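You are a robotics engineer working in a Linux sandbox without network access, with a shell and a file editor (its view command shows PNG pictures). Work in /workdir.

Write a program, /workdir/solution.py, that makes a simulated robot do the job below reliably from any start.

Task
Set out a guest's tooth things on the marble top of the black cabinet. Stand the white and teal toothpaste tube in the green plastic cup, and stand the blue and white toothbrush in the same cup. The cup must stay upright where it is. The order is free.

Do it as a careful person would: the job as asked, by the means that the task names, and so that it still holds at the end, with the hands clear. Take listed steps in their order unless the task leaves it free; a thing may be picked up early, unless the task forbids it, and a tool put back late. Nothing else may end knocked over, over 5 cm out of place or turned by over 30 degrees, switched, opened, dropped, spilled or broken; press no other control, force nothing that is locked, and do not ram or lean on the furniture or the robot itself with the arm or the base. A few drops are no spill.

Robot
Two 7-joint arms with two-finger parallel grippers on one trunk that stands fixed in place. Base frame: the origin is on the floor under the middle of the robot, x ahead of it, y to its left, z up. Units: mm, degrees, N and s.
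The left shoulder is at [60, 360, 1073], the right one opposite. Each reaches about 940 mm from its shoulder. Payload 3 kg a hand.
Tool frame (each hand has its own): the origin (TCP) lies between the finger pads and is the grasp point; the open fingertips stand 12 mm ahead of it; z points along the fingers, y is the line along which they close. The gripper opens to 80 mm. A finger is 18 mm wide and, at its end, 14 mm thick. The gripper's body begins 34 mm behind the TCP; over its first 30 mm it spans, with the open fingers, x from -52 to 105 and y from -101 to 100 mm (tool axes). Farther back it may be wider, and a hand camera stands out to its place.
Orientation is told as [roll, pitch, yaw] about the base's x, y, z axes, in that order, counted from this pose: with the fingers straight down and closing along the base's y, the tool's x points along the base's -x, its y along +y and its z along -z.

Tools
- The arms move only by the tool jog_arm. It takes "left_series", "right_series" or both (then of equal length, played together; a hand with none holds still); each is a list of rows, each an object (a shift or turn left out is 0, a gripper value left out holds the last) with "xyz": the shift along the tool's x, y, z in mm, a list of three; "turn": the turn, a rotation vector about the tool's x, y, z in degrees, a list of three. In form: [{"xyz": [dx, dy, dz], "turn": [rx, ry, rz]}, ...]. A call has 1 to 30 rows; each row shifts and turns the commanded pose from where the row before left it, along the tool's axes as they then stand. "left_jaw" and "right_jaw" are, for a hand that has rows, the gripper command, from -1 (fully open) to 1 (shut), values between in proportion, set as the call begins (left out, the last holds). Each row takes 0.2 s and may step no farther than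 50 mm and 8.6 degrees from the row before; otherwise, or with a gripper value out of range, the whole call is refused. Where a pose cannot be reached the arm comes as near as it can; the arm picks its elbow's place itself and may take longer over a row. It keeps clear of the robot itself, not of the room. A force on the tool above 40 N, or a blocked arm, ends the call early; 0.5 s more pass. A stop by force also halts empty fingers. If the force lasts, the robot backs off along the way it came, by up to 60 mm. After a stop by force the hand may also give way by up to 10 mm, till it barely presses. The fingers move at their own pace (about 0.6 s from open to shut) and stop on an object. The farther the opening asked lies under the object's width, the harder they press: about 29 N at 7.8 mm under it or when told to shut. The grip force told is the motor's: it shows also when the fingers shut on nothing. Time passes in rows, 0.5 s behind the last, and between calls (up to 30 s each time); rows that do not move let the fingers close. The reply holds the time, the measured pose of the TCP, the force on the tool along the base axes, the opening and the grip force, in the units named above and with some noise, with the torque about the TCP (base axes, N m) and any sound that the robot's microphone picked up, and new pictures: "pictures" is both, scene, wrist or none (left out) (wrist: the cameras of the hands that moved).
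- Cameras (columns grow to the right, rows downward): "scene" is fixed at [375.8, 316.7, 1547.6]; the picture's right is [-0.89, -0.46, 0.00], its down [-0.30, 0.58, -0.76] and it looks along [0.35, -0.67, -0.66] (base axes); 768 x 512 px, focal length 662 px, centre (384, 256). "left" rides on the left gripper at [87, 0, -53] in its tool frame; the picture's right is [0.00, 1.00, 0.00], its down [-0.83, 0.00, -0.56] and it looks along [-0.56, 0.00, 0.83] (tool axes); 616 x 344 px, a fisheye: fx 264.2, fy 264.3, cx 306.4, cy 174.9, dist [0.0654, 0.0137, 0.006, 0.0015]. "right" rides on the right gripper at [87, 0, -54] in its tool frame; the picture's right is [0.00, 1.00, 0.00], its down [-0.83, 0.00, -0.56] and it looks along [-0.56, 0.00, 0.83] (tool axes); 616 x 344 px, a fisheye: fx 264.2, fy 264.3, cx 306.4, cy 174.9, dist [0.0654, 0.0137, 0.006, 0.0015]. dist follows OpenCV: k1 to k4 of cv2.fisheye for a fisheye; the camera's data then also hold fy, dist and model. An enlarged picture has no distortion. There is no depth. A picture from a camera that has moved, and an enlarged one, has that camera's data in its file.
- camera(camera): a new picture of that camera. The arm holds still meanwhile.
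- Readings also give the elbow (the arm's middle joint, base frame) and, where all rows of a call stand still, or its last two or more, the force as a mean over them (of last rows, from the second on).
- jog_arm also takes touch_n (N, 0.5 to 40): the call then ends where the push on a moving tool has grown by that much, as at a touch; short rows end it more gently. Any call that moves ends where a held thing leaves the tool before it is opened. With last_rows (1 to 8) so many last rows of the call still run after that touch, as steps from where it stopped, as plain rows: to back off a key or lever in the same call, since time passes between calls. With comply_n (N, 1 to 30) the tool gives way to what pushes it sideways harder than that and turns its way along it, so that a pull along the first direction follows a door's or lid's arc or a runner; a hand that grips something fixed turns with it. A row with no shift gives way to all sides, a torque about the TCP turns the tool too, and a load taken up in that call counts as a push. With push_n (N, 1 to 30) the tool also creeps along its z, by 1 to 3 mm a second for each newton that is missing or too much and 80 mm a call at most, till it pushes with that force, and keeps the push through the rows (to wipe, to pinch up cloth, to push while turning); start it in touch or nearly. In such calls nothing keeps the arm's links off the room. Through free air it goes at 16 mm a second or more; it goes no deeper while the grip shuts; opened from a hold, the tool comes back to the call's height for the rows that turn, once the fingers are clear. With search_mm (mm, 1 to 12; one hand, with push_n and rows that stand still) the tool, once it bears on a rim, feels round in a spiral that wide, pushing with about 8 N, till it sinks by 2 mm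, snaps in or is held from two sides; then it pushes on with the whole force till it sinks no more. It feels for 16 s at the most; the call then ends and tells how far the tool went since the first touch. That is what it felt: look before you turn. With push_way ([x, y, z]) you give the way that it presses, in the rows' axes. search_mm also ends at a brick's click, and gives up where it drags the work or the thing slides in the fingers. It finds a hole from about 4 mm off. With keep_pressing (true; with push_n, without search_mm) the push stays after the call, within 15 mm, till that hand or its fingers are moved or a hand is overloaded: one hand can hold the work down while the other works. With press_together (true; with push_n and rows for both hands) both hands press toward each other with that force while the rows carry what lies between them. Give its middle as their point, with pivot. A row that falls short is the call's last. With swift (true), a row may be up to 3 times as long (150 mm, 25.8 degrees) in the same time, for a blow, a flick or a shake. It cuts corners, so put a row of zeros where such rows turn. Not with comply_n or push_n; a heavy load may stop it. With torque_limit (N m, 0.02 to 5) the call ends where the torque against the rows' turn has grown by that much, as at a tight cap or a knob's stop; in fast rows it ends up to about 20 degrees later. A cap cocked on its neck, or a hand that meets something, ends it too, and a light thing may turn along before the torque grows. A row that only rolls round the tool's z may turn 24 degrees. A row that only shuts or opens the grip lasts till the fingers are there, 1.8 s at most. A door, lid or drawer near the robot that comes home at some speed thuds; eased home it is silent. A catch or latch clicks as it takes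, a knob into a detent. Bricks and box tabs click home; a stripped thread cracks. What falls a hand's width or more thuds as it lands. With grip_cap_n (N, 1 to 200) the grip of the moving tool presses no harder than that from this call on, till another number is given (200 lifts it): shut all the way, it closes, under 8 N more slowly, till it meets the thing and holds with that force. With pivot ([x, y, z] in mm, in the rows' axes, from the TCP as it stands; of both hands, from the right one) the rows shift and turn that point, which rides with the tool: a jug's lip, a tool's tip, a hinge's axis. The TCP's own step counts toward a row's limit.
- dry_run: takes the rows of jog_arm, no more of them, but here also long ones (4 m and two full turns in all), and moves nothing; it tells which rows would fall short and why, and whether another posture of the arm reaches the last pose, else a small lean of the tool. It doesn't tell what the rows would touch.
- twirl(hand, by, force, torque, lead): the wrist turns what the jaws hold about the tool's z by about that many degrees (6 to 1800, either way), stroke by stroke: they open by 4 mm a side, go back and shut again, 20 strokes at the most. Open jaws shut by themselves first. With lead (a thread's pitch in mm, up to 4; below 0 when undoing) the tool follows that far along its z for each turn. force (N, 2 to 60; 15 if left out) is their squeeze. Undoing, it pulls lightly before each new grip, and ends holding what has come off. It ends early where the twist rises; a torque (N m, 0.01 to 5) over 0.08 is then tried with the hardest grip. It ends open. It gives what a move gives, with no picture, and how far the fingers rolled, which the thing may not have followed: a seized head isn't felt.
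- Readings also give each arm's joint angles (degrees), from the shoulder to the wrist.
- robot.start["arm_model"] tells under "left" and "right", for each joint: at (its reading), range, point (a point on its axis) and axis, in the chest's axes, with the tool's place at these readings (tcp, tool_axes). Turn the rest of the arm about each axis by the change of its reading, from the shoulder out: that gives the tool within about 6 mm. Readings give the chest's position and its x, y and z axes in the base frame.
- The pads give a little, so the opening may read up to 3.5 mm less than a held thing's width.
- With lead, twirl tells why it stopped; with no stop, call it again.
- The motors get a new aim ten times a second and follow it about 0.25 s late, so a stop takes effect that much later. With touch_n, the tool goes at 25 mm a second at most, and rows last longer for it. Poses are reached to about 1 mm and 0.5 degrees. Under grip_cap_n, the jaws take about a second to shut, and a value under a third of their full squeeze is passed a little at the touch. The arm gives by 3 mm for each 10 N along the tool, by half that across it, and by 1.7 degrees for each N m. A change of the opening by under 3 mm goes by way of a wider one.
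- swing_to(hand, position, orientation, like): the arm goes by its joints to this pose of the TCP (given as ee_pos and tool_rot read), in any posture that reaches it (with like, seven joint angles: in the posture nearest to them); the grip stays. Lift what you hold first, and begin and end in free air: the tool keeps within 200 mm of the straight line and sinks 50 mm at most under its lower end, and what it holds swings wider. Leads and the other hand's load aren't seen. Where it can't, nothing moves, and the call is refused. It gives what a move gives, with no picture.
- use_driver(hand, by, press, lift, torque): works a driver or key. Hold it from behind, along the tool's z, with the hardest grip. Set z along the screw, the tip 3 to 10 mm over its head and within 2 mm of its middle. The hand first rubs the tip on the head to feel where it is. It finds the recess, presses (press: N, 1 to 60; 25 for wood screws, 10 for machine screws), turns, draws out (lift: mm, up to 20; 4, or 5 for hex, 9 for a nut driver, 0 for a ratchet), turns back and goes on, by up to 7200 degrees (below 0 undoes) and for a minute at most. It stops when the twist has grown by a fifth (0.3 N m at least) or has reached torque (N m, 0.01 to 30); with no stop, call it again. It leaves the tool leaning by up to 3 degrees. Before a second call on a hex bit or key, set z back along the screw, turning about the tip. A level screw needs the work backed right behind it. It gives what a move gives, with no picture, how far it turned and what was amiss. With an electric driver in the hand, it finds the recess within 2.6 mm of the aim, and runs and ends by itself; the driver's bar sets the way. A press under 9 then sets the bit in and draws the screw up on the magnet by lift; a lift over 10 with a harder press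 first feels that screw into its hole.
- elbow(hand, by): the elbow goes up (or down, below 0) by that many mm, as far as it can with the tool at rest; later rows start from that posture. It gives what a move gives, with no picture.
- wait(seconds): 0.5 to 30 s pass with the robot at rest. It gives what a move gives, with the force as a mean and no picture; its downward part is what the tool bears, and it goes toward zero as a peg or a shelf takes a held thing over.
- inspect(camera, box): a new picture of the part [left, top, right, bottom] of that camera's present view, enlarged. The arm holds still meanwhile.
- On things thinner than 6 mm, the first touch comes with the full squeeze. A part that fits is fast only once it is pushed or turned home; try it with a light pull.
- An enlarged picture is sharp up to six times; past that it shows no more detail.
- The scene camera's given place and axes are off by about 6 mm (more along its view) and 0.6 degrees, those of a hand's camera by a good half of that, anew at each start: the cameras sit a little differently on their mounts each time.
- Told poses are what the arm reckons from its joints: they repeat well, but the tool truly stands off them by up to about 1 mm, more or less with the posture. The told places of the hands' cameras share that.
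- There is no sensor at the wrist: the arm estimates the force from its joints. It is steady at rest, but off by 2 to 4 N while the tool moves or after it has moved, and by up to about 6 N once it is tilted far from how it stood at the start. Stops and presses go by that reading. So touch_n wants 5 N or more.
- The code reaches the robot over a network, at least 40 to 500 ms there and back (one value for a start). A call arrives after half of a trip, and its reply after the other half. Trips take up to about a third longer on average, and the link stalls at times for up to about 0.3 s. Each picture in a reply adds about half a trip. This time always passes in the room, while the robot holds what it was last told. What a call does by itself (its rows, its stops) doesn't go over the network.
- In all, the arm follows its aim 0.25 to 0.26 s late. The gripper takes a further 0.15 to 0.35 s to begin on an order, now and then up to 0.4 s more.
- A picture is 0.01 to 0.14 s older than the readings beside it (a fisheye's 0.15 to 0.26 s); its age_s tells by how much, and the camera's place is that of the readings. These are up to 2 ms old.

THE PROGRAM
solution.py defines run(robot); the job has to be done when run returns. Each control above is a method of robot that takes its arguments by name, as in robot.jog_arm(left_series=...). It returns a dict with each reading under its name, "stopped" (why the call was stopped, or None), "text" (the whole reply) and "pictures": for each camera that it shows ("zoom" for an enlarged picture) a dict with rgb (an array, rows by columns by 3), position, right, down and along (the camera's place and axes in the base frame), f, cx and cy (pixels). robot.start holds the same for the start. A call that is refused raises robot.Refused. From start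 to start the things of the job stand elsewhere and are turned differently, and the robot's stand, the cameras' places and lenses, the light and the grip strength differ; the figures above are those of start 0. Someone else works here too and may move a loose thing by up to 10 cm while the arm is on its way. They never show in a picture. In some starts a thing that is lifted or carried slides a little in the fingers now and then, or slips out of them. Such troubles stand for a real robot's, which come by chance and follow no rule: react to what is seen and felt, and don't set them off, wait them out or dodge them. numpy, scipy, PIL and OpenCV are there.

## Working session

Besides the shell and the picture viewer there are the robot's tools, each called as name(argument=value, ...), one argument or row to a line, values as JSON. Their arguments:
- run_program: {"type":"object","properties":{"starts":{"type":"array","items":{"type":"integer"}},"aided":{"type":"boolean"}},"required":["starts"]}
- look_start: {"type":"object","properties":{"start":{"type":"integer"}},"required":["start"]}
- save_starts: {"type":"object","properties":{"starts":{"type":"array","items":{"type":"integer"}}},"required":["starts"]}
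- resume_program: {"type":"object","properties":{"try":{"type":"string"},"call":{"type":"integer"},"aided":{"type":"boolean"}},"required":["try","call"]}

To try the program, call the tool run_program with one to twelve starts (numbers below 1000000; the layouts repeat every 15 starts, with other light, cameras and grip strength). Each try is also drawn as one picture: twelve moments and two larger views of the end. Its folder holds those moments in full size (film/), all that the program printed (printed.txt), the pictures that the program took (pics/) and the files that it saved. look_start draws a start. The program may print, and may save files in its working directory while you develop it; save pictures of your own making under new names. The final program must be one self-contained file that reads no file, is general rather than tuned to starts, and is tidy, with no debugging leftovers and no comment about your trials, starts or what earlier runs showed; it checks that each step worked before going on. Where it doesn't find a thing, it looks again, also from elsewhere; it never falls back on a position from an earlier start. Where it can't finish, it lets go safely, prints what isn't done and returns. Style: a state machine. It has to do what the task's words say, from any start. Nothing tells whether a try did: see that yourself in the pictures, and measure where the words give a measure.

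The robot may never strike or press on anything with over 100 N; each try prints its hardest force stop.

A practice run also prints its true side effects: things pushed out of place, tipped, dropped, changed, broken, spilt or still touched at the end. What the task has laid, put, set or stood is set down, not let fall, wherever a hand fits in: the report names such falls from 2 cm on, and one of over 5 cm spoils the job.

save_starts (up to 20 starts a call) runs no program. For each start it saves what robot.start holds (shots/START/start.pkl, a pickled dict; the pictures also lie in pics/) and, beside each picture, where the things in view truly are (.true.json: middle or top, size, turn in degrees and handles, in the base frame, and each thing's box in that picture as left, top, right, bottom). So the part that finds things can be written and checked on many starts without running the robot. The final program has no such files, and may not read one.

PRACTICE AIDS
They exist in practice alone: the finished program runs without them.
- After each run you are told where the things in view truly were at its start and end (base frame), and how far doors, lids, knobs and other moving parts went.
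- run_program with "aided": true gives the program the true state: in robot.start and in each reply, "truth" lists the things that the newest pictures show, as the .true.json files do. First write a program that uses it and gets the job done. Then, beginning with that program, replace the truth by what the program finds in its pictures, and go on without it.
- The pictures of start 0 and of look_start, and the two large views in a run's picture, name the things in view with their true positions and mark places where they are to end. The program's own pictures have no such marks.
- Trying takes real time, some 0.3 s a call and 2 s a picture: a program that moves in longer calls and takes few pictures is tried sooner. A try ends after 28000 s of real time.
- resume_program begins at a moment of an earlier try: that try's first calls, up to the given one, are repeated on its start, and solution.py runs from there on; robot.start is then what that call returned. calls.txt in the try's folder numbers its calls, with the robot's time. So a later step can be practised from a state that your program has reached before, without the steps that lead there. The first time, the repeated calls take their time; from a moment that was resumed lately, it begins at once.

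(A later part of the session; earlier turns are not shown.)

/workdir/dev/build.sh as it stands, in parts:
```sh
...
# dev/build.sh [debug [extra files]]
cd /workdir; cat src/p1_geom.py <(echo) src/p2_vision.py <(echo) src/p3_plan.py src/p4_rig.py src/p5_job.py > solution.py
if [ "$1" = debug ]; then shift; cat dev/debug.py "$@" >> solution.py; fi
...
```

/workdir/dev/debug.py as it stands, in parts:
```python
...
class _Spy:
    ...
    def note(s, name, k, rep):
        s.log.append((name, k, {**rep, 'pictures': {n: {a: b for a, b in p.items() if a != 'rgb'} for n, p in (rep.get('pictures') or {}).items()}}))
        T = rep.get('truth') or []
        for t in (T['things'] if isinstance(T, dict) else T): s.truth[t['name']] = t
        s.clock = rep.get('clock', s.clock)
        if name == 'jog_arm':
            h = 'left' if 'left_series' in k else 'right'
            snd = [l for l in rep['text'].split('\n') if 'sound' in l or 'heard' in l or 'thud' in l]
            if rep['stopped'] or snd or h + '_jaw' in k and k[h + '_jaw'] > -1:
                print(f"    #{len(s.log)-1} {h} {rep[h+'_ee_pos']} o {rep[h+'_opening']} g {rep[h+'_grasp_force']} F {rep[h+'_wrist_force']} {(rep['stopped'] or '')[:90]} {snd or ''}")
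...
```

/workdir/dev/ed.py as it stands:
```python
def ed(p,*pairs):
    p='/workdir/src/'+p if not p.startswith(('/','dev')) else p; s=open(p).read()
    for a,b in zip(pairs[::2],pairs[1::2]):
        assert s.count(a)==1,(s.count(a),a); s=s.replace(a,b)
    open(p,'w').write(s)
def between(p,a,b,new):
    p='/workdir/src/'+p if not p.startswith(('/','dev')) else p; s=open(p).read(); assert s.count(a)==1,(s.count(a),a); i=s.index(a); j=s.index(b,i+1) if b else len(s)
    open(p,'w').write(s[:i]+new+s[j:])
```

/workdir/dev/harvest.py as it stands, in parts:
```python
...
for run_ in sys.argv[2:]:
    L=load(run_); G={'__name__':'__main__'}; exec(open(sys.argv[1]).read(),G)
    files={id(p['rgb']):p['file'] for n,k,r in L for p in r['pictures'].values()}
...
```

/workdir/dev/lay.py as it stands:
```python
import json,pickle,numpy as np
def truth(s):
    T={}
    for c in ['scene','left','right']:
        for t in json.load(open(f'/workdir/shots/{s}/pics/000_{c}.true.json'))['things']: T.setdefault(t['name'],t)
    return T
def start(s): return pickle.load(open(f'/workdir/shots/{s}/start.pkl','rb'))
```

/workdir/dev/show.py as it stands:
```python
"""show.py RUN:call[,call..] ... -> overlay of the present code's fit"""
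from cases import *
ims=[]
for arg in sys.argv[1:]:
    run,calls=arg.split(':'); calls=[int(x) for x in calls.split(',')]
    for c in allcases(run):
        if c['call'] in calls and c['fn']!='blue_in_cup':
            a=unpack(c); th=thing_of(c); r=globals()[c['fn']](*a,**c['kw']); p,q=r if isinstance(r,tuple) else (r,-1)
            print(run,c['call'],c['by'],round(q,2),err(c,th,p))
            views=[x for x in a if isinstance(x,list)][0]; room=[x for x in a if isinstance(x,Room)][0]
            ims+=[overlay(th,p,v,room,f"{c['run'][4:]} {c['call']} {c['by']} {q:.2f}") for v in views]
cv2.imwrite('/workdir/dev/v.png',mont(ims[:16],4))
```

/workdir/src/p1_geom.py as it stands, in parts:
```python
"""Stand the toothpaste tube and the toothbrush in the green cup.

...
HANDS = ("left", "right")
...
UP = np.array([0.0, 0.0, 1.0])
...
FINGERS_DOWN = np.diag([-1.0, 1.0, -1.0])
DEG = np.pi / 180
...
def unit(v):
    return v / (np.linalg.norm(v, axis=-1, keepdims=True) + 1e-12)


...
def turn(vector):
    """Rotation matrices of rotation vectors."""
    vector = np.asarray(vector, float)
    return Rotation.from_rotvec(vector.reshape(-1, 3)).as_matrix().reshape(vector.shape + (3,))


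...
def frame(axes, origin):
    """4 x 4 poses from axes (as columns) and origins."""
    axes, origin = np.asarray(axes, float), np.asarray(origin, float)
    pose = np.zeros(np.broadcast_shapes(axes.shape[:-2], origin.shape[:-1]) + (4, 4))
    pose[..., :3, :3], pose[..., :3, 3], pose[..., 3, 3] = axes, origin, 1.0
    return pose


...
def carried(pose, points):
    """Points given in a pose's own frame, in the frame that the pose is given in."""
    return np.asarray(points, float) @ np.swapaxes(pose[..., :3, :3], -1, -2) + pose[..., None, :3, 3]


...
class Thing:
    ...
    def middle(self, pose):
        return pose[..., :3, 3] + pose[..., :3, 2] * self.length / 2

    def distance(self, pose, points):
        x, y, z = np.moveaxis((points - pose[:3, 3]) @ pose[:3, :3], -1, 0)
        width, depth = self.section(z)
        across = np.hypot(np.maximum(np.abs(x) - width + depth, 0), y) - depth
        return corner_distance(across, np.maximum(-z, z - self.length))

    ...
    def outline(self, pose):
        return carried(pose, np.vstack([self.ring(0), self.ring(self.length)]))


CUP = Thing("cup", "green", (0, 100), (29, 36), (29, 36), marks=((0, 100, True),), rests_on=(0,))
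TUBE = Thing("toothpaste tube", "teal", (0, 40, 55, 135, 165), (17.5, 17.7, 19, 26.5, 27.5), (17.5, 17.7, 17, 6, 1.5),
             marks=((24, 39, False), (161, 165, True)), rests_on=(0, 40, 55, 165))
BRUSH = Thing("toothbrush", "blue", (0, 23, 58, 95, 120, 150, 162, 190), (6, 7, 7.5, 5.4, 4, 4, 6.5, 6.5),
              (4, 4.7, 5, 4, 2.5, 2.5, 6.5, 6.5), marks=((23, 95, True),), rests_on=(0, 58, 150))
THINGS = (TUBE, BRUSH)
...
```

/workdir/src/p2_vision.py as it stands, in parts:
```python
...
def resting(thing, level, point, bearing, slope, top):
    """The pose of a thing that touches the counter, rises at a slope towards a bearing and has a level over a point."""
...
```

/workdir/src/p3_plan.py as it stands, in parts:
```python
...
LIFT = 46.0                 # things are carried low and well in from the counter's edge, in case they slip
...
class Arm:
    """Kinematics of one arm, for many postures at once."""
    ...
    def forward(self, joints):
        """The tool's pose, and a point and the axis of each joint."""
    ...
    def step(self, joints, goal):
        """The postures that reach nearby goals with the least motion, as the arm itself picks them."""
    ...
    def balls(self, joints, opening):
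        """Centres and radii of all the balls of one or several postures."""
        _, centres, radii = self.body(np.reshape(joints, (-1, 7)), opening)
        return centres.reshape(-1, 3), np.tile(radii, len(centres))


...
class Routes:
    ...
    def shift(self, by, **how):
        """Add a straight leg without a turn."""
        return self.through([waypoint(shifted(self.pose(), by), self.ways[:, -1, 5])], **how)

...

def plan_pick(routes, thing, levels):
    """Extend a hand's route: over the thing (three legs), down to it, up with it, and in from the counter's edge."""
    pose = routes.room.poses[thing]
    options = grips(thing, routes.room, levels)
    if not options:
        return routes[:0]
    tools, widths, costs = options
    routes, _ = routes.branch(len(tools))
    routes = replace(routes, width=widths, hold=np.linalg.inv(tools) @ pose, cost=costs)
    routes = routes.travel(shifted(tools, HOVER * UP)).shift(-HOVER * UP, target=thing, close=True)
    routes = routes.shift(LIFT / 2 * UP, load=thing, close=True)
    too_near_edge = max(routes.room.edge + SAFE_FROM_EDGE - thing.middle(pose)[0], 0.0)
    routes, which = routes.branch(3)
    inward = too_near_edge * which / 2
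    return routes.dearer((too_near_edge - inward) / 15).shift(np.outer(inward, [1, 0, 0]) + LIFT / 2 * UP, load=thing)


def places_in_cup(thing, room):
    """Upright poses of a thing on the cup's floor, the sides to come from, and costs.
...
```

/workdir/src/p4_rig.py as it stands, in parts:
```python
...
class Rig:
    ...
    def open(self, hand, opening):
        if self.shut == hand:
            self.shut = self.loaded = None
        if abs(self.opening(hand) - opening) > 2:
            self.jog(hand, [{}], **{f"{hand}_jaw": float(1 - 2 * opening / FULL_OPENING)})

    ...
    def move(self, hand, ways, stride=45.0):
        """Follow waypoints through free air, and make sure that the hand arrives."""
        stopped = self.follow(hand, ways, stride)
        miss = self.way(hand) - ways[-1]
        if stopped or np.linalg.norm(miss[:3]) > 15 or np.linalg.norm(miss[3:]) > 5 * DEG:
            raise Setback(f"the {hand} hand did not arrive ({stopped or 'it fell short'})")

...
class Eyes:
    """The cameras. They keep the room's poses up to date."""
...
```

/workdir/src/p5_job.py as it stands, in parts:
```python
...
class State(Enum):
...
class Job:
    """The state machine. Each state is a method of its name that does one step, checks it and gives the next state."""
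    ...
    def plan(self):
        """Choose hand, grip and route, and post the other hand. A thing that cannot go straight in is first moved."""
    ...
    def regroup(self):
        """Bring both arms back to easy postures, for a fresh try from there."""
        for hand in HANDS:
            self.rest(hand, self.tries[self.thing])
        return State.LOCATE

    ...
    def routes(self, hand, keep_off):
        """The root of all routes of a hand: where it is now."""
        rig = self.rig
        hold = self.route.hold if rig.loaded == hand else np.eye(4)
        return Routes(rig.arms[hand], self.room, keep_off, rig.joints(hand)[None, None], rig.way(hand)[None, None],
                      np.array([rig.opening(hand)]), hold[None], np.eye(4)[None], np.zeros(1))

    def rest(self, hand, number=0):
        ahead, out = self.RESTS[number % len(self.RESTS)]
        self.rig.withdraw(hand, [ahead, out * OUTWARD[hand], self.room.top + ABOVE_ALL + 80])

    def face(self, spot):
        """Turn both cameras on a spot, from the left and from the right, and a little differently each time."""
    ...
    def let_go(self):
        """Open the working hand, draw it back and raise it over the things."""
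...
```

```bash
cd /workdir; cat > dev/tplan3.py <<'E'
"""kinematic Monte Carlo of face/plan/let_go with random dropped poses: tplan3.py SEED N"""
import sys,time,io,contextlib; sys.path.insert(0,'/workdir/dev')
from lay import *
exec(''.join(open(f'/workdir/src/{f}.py').read() for f in 'p1_geom p2_vision p3_plan p4_rig p5_job'.split()))
E=[520,520,570,520,570,520,470,470,520,570,470,520,470,520,570];W=[690,790,740,690,740,740,690,740,690,690,690,740,690,690,740]
class Kin:
    class Refused(Exception): pass
    def __init__(s,st):
        s.start=st; s.arms={h:Arm(st,h) for h in HANDS}; s.j={h:s.arms[h].at.copy() for h in HANDS}; s.o=dict.fromkeys(HANDS,80.); s.swings=0
    def tool(s,h): return s.arms[h].forward(s.j[h][None])[0][0]
    def rep(s):
        r={'stopped':None}
        for h in HANDS:
            T=s.tool(h); r.update({f'{h}_ee_pos':T[:3,3],f'{h}_tool_rot':Rotation.from_matrix(T[:3,:3]@FINGERS_DOWN).as_euler('xyz',degrees=True),f'{h}_joint angles':np.degrees(s.j[h]),f'{h}_opening':s.o[h]})
        return r
    def jog_arm(s,**k):
        h='left' if 'left_series' in k else 'right'; T=s.tool(h)
        if h+'_jaw' in k: s.o[h]=40*(1-k[h+'_jaw'])
        for r in k[h+'_series']:
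            T=T@frame(turn(np.radians(r.get('turn',[0,0,0]))),r.get('xyz',[0,0,0])); j=s.arms[h].step(s.j[h][None],T[None])[0]
            if j[3]>26*DEG and np.abs(j-s.j[h]).max()<.9: s.j[h]=j
        return s.rep()
    def swing_to(s,hand,position,orientation,like):
        j=np.radians(like)[None]; s.swings+=1
        for _ in range(10): j=s.arms[hand].step(j,frame(FINGERS_DOWN,position)[None])
        s.j[hand]=j[0]; return s.rep()
Eyes.track_cup=lambda s:True
import warnings; warnings.simplefilter('ignore')
def layout(rng,s,room):
    T=truth(s); t=T['toothpaste tube']['centre'];b=T['toothbrush']['centre'];c=T['beaker']['top']
    j=lambda p,r: np.r_[np.array(p[:2])+rng.uniform(-r,r,2),0]
    while True:
        u,v=rng.uniform(0,1,2); A=lambda:rng.uniform(-np.pi,np.pi)
        P={CUP:resting(CUP,0,j(c,30),0.,90*DEG,860),BRUSH:resting(BRUSH,95,j(np.array(b)*(1-u)+u*np.array(c),130),A(),0,860),
           TUBE:resting(TUBE,82,j(np.array(t)*(1-v)+v*np.array(c),130),A(),rng.choice([-8,-8,90])*DEG,860)}; ok=True
        for a in P:
            o=a.outline(P[a]); ok&=a.middle(P[a])[0]>room.edge+25 and o[:,0].max()<room.edge+400 and o[:,1].max()<room.wall-10
            for b_ in P:
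                if b_ is not a and b_ is not CUP: ok&=(a.distance(P[a],carried(P[b_],b_.balls()[:,:3]))-b_.balls()[:,3]).min()>2
        if ok: return P
if __name__=='__main__':
  for k in range(int(sys.argv[1]),int(sys.argv[2])):
    rng=np.random.default_rng(k); s=k%15; R=Kin(start(s)); J=Job(R); room=J.room; room.edge,room.wall=E[s],W[s]; room.poses.update(layout(rng,s,room))
    for h in HANDS: J.rest(h)
    out=f'{k} cup {room.poses[CUP][:2,3].round()} e{room.edge}'; t0=time.time()
    for th in THINGS:
        J.thing=th; p=room.poses[th]; out+=f" | {th.name[-5:]} {th.middle(p).round()} {np.degrees(np.arctan2(p[1,2],p[0,2])):.0f}:"
        for n in range(4):
            J.tries[th]+=1
            try:
              with contextlib.redirect_stdout(io.StringIO()):
                J.face(room.poses[CUP][:3,3]+80*UP); J.face(th.middle(room.poses[th])); st=J.plan()
                if st is State.REGROUP: out+=' NONE'; J.regroup(); continue
                out+=f" {J.hand[0]}{'' if J.places is places_in_cup else '-open'}{J.route.cost:.0f}"
                J.rig.move(J.hand,J.route.ways[1:-1]); room.poses[th]=J.route.goal; J.let_go()
                if J.places is places_in_cup: break
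            except Setback as e: out+=f' [{e}]'
        else: out+=' FAILED'; room.poses[th]=places_in_cup(th,room)[0][np.argmin(places_in_cup(th,room)[2])]
    print(out,f'swings {R.swings-2} {time.time()-t0:.0f}s',flush=True)
E
export OMP_NUM_THREADS=1 OPENBLAS_NUM_THREADS=1; (python3 dev/tplan3.py 0 30 > /tmp/a.txt 2>&1 & python3 dev/tplan3.py 30 60 > /tmp/b.txt 2>&1; wait); cat /tmp/a.txt /tmp/b.txt | tr -s ' ' | sed 's/\. / /g; s/\.\]/]/g'
```

```text
0 cup [ 678 -253] e520 | tube [ 825 -388 873] 157: r6 | brush [791 -65 865] 38: r-open1 l6 swings 0 10s
1 cup [603 -38] e520 | tube [ 575 -310 942] 90: r2 | brush [621 70 865] -35: l-open3 l5 swings 0 11s
2 cup [843 -52] e570 | tube [ 702 -161 873] -55: r8 | brush [717 506 865] 66: l9 swings 0 4s
3 cup [580 144] e520 | tube [659 -50 873] -179: r7 | brush [759 285 865] 53: l6 swings 0 6s
4 cup [715 212] e570 | tube [647 -59 942] 74: l3 | brush [694 473 865] 154: l6 swings 0 6s
5 cup [808 -68] e520 | tube [ 659 -249 873] 180: r7 | brush [667 -52 865] -33: l12 swings 0 6s
6 cup [593 -75] e470 | tube [ 554 -142 873] 137: l28 | brush [765 -11 865] 142: l5 swings 0 7s
7 cup [794 -50] e470 | tube [845 38 942] -12: l9 | brush [632 129 865] -178: l6 swings 0 7s
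8 cup [ 804 -164] e520 | tube [ 714 -227 873] 39: NONE NONE NONE NONE FAILED | brush [555 -83 865] -38: l12 swings 8 7s
9 cup [648 -80] e570 | tube [ 905 -456 942] -23: r6 | brush [708 58 865] 130: l7 swings 0 6s
10 cup [ 719 -158] e470 | tube [ 539 -305 942] 96: r1 | brush [633 -65 865] 48: l7 swings 0 7s
11 cup [ 725 -269] e520 | tube [ 688 -183 942] 44: r1 | brush [580 396 865] -155: l7 swings 0 5s
12 cup [508 142] e470 | tube [ 544 -373 873] 61: r9 | brush [571 235 865] 154: l35 swings 0 5s
13 cup [ 570 -214] e520 | tube [ 610 -293 873] 167: r-open14 r7 | brush [ 700 -108 865] -179: l7 swings 0 10s
14 cup [702 50] e570 | tube [805 -56 942] -13: r3 | brush [712 316 865] 54: l5 swings 0 6s
15 cup [ 697 -244] e520 | tube [ 727 -414 942] -30: r1 | brush [ 653 -170 865] -166: l13 swings 0 6s
16 cup [562 -35] e520 | tube [ 734 -333 873] 109: r8 | brush [661 29 865] 135: r-open8 r9 swings 0 10s
17 cup [830 -22] e570 | tube [718 22 942] -54: r4 | brush [820 201 865] -107: l6 swings 0 6s
18 cup [562 105] e520 | tube [612 61 942] -136: l3 | brush [779 409 865] 52: l7 swings 0 8s
19 cup [705 196] e570 | tube [770 12 942] -163: l2 | brush [762 346 865] -21: l5 swings 0 6s
20 cup [781 -82] e520 | tube [ 656 -440 873] -12: r6 | brush [797 151 865] -178: l5 swings 0 6s
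21 cup [566 -91] e470 | tube [ 550 -237 873] 102: r17 | brush [617 65 865] 38: l5 swings 0 6s
22 cup [752 -25] e470 | tube [ 744 -191 873] 20: r9 | brush [609 204 865] 127: l6 swings 0 6s
23 cup [ 795 -158] e520 | tube [ 668 -124 942] -11: r2 | brush [792 -14 865] -107: r64 swings 0 6s
24 cup [646 -97] e570 | tube [ 663 -230 873] 115: r24 | brush [712 162 865] 135: l7 swings 0 5s
25 cup [ 725 -154] e470 | tube [ 638 -211 873] -112: r13 | brush [613 32 865] -154: l5 swings 0 6s
26 cup [ 693 -228] e520 | tube [ 733 -316 942] -117: r1 | brush [773 78 865] 48: l6 swings 0 5s
27 cup [500 136] e470 | tube [ 509 -244 873] 160: r11 | brush [675 286 865] -176: l8 swings 0 6s
28 cup [ 567 -219] e520 | tube [ 800 -189 942] 144: r2 | brush [ 733 -108 865] -74: l-open3 l7 swings 0 14s
29 cup [689 42] e570 | tube [ 649 -152 873] -94: r7 | brush [614 267 865] -38: l5 swings 0 5s
30 cup [ 682 -218] e520 | tube [ 652 -388 873] 33: r8 | brush [787 -20 865] -62: l-open2 l4 swings 0 11s
31 cup [592 -16] e520 | tube [672 -97 873] 128: r-open7 r6 | brush [763 194 865] -129: l5 swings 0 13s
32 cup [826 -58] e570 | tube [801 14 873] -15: l-open8 l8 | brush [733 502 865] 168: l6 swings 1 8s
33 cup [599 115] e520 | tube [612 -43 873] 6: r8 | brush [674 337 865] 92: l6 swings 0 6s
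34 cup [683 192] e570 | tube [809 128 873] 167: l-open15 r6 | brush [752 578 865] 137: l6 swings 1 9s
35 cup [833 -28] e520 | tube [ 830 -190 942] 146: r4 | brush [621 -72 865] -17: r9 swings 0 4s
36 cup [620 -83] e470 | tube [ 664 -230 942] -129: r1 | brush [710 101 865] 13: l5 swings 0 7s
37 cup [755 -22] e470 | tube [ 550 -122 942] 2: r2 | brush [622 -38 865] 74: r-open3 r6 swings 0 11s
38 cup [ 830 -127] e520 | tube [ 657 -246 942] -6: r3 | brush [ 821 -206 865] 121: r-open7 r6 swings 0 8s
39 cup [ 620 -109] e570 | tube [ 671 -135 873] 60: r19 | brush [702 158 865] -126: l7 swings 0 6s
40 cup [ 749 -180] e470 | tube [ 650 -157 942] 83: r1 | brush [727 6 865] -9: l8 swings 0 6s
41 cup [ 697 -221] e520 | tube [ 776 -310 942] 44: r1 | brush [ 807 -252 865] 4: NONE NONE NONE NONE FAILED swings 8 6s
42 cup [521 128] e470 | tube [ 626 -179 942] 120: r2 | brush [515 283 865] -98: l8 swings 0 7s
43 cup [ 564 -217] e520 | tube [ 622 -302 873] -146: r14 | brush [680 -61 865] -71: l9 swings 0 7s
44 cup [682 84] e570 | tube [634 -23 873] 42: r-open8 r6 | brush [621 459 865] -121: l5 swings 0 11s
45 cup [ 708 -196] e520 | tube [ 762 -408 873] -160: r6 | brush [ 699 -120 865] 131: l8 swings 0 7s
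46 cup [572 -19] e520 | tube [ 749 -329 942] 89: r2 | brush [708 -95 865] 47: r8 swings 0 7s
47 cup [852 -40] e570 | tube [ 857 -152 942] 40: r9 | brush [779 9 865] 77: l-open8 l-open6 l24 swings 0 14s
48 cup [568 111] e520 | tube [668 -37 873] -173: r7 | brush [660 574 865] 76: l-open2 l7 swings 0 10s
49 cup [692 190] e570 | tube [850 -8 873] -140: r9 | brush [775 261 865] 99: l-open6 r5 swings 0 10s
50 cup [810 -27] e520 | tube [ 796 -147 942] -84: r3 | brush [712 20 865] -157: l7 swings 0 5s
51 cup [611 -83] e470 | tube [ 669 -178 942] 85: r1 | brush [ 741 -107 865] -32: r10 swings 0 6s
52 cup [778 -64] e470 | tube [ 586 -122 873] 161: r7 | brush [694 155 865] -37: l8 swings 0 6s
53 cup [ 825 -154] e520 | tube [ 623 -107 873] -45: r10 | brush [743 34 865] 74: l9 swings 0 6s
54 cup [622 -81] e570 | tube [ 752 -338 873] 65: r7 | brush [635 91 865] 160: l7 swings 0 7s
55 cup [ 693 -166] e470 | tube [ 582 -175 873] -60: l-open15 l7 | brush [667 -45 865] -116: l9 swings 0 14s
56 cup [ 748 -228] e520 | tube [ 810 -333 873] -86: r7 | brush [ 716 -145 865] 38: r-open5 l7 swings 1 10s
57 cup [505 157] e470 | tube [ 593 -144 942] -126: r3 | brush [557 76 865] 157: r24 swings 0 8s
58 cup [ 556 -208] e520 | tube [ 556 -278 873] 10: r19 | brush [700 22 865] 138: l9 swings 0 6s
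59 cup [665 49] e570 | tube [808 -76 873] 156: r6 | brush [616 113 865] -178: l19 swings 0 8s
```

```bash
cd /workdir; cat > /tmp/e.py <<'E'
import sys; sys.path.insert(0,'/workdir/dev')
from ed import *
ed('p3_plan.py',"def plan_pick(",'''def off_the_cup(thing, room):
    """The level shift that frees a thing which lies or leans against the cup."""
    balls, cup = thing.balls(), room.poses[CUP]
    centres = carried(room.poses[thing], balls[:, :3])
    gaps = CUP.distance(cup, centres) - balls[:, 3]
    return unit((centres[gaps.argmin()] - cup[:3, 3]) * [1, 1, 0]) * max(16 - gaps.min(), 0)


def plan_pick(''',"routes.shift(LIFT / 2 * UP, load=thing, close=True)","routes.shift(LIFT / 2 * UP + off_the_cup(thing, routes.room), load=thing, close=True)")
E
python3 /tmp/e.py; export OMP_NUM_THREADS=1 OPENBLAS_NUM_THREADS=1; python3 dev/tplan3.py 8 9;  python3 dev/tplan3.py 41 42; (python3 dev/tplan3.py 60 125 > /tmp/a.txt 2>&1 & python3 dev/tplan3.py 125 190 > /tmp/b.txt 2>&1; wait); cat /tmp/a.txt /tmp/b.txt | tr -s ' ' | sed 's/\. / /g; s/\.\]/]/g' | grep -E "NONE|FAILED|\[the|open[0-9]* .-open|rror"; cat /tmp/a.txt /tmp/b.txt | wc -l
```

```text
8 cup [ 804. -164.] e520 |  tube [ 714. -227.  873.] 39: r-open6 r7 | brush [555. -83. 865.] -38: l14 swings 0 8s
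41 cup [ 697. -221.] e520 |  tube [ 776. -310.  942.] 44: r1 | brush [ 807. -252.  865.] 4: r-open11 r7 swings 0 7s
164 cup [709 66] e570 | tube [ 630 -122 873] 66: r10 | brush [759 89 865] 164: NONE NONE NONE NONE FAILED swings 8 6s
165 cup [ 708 -230] e520 | tube [ 799 -337 873] -44: r7 | brush [ 740 -181 865] -166: NONE NONE NONE NONE FAILED swings 8 5s
130
```

```bash
cd /workdir && cat dev/build.sh && dev/build.sh debug && wc -l solution.py src/*.py
```

```text
#!/bin/bash
# dev/build.sh [debug [extra files]]
cd /workdir; cat src/p1_geom.py <(echo) src/p2_vision.py <(echo) src/p3_plan.py src/p4_rig.py src/p5_job.py > solution.py
if [ "$1" = debug ]; then shift; cat dev/debug.py "$@" >> solution.py; fi
python3 -c "import ast;ast.parse(open('solution.py').read())" && wc -l solution.py
1534 solution.py
  1534 solution.py
   190 src/p1_geom.py
   386 src/p2_vision.py
   343 src/p3_plan.py
   235 src/p4_rig.py
   316 src/p5_job.py
  3004 total
```

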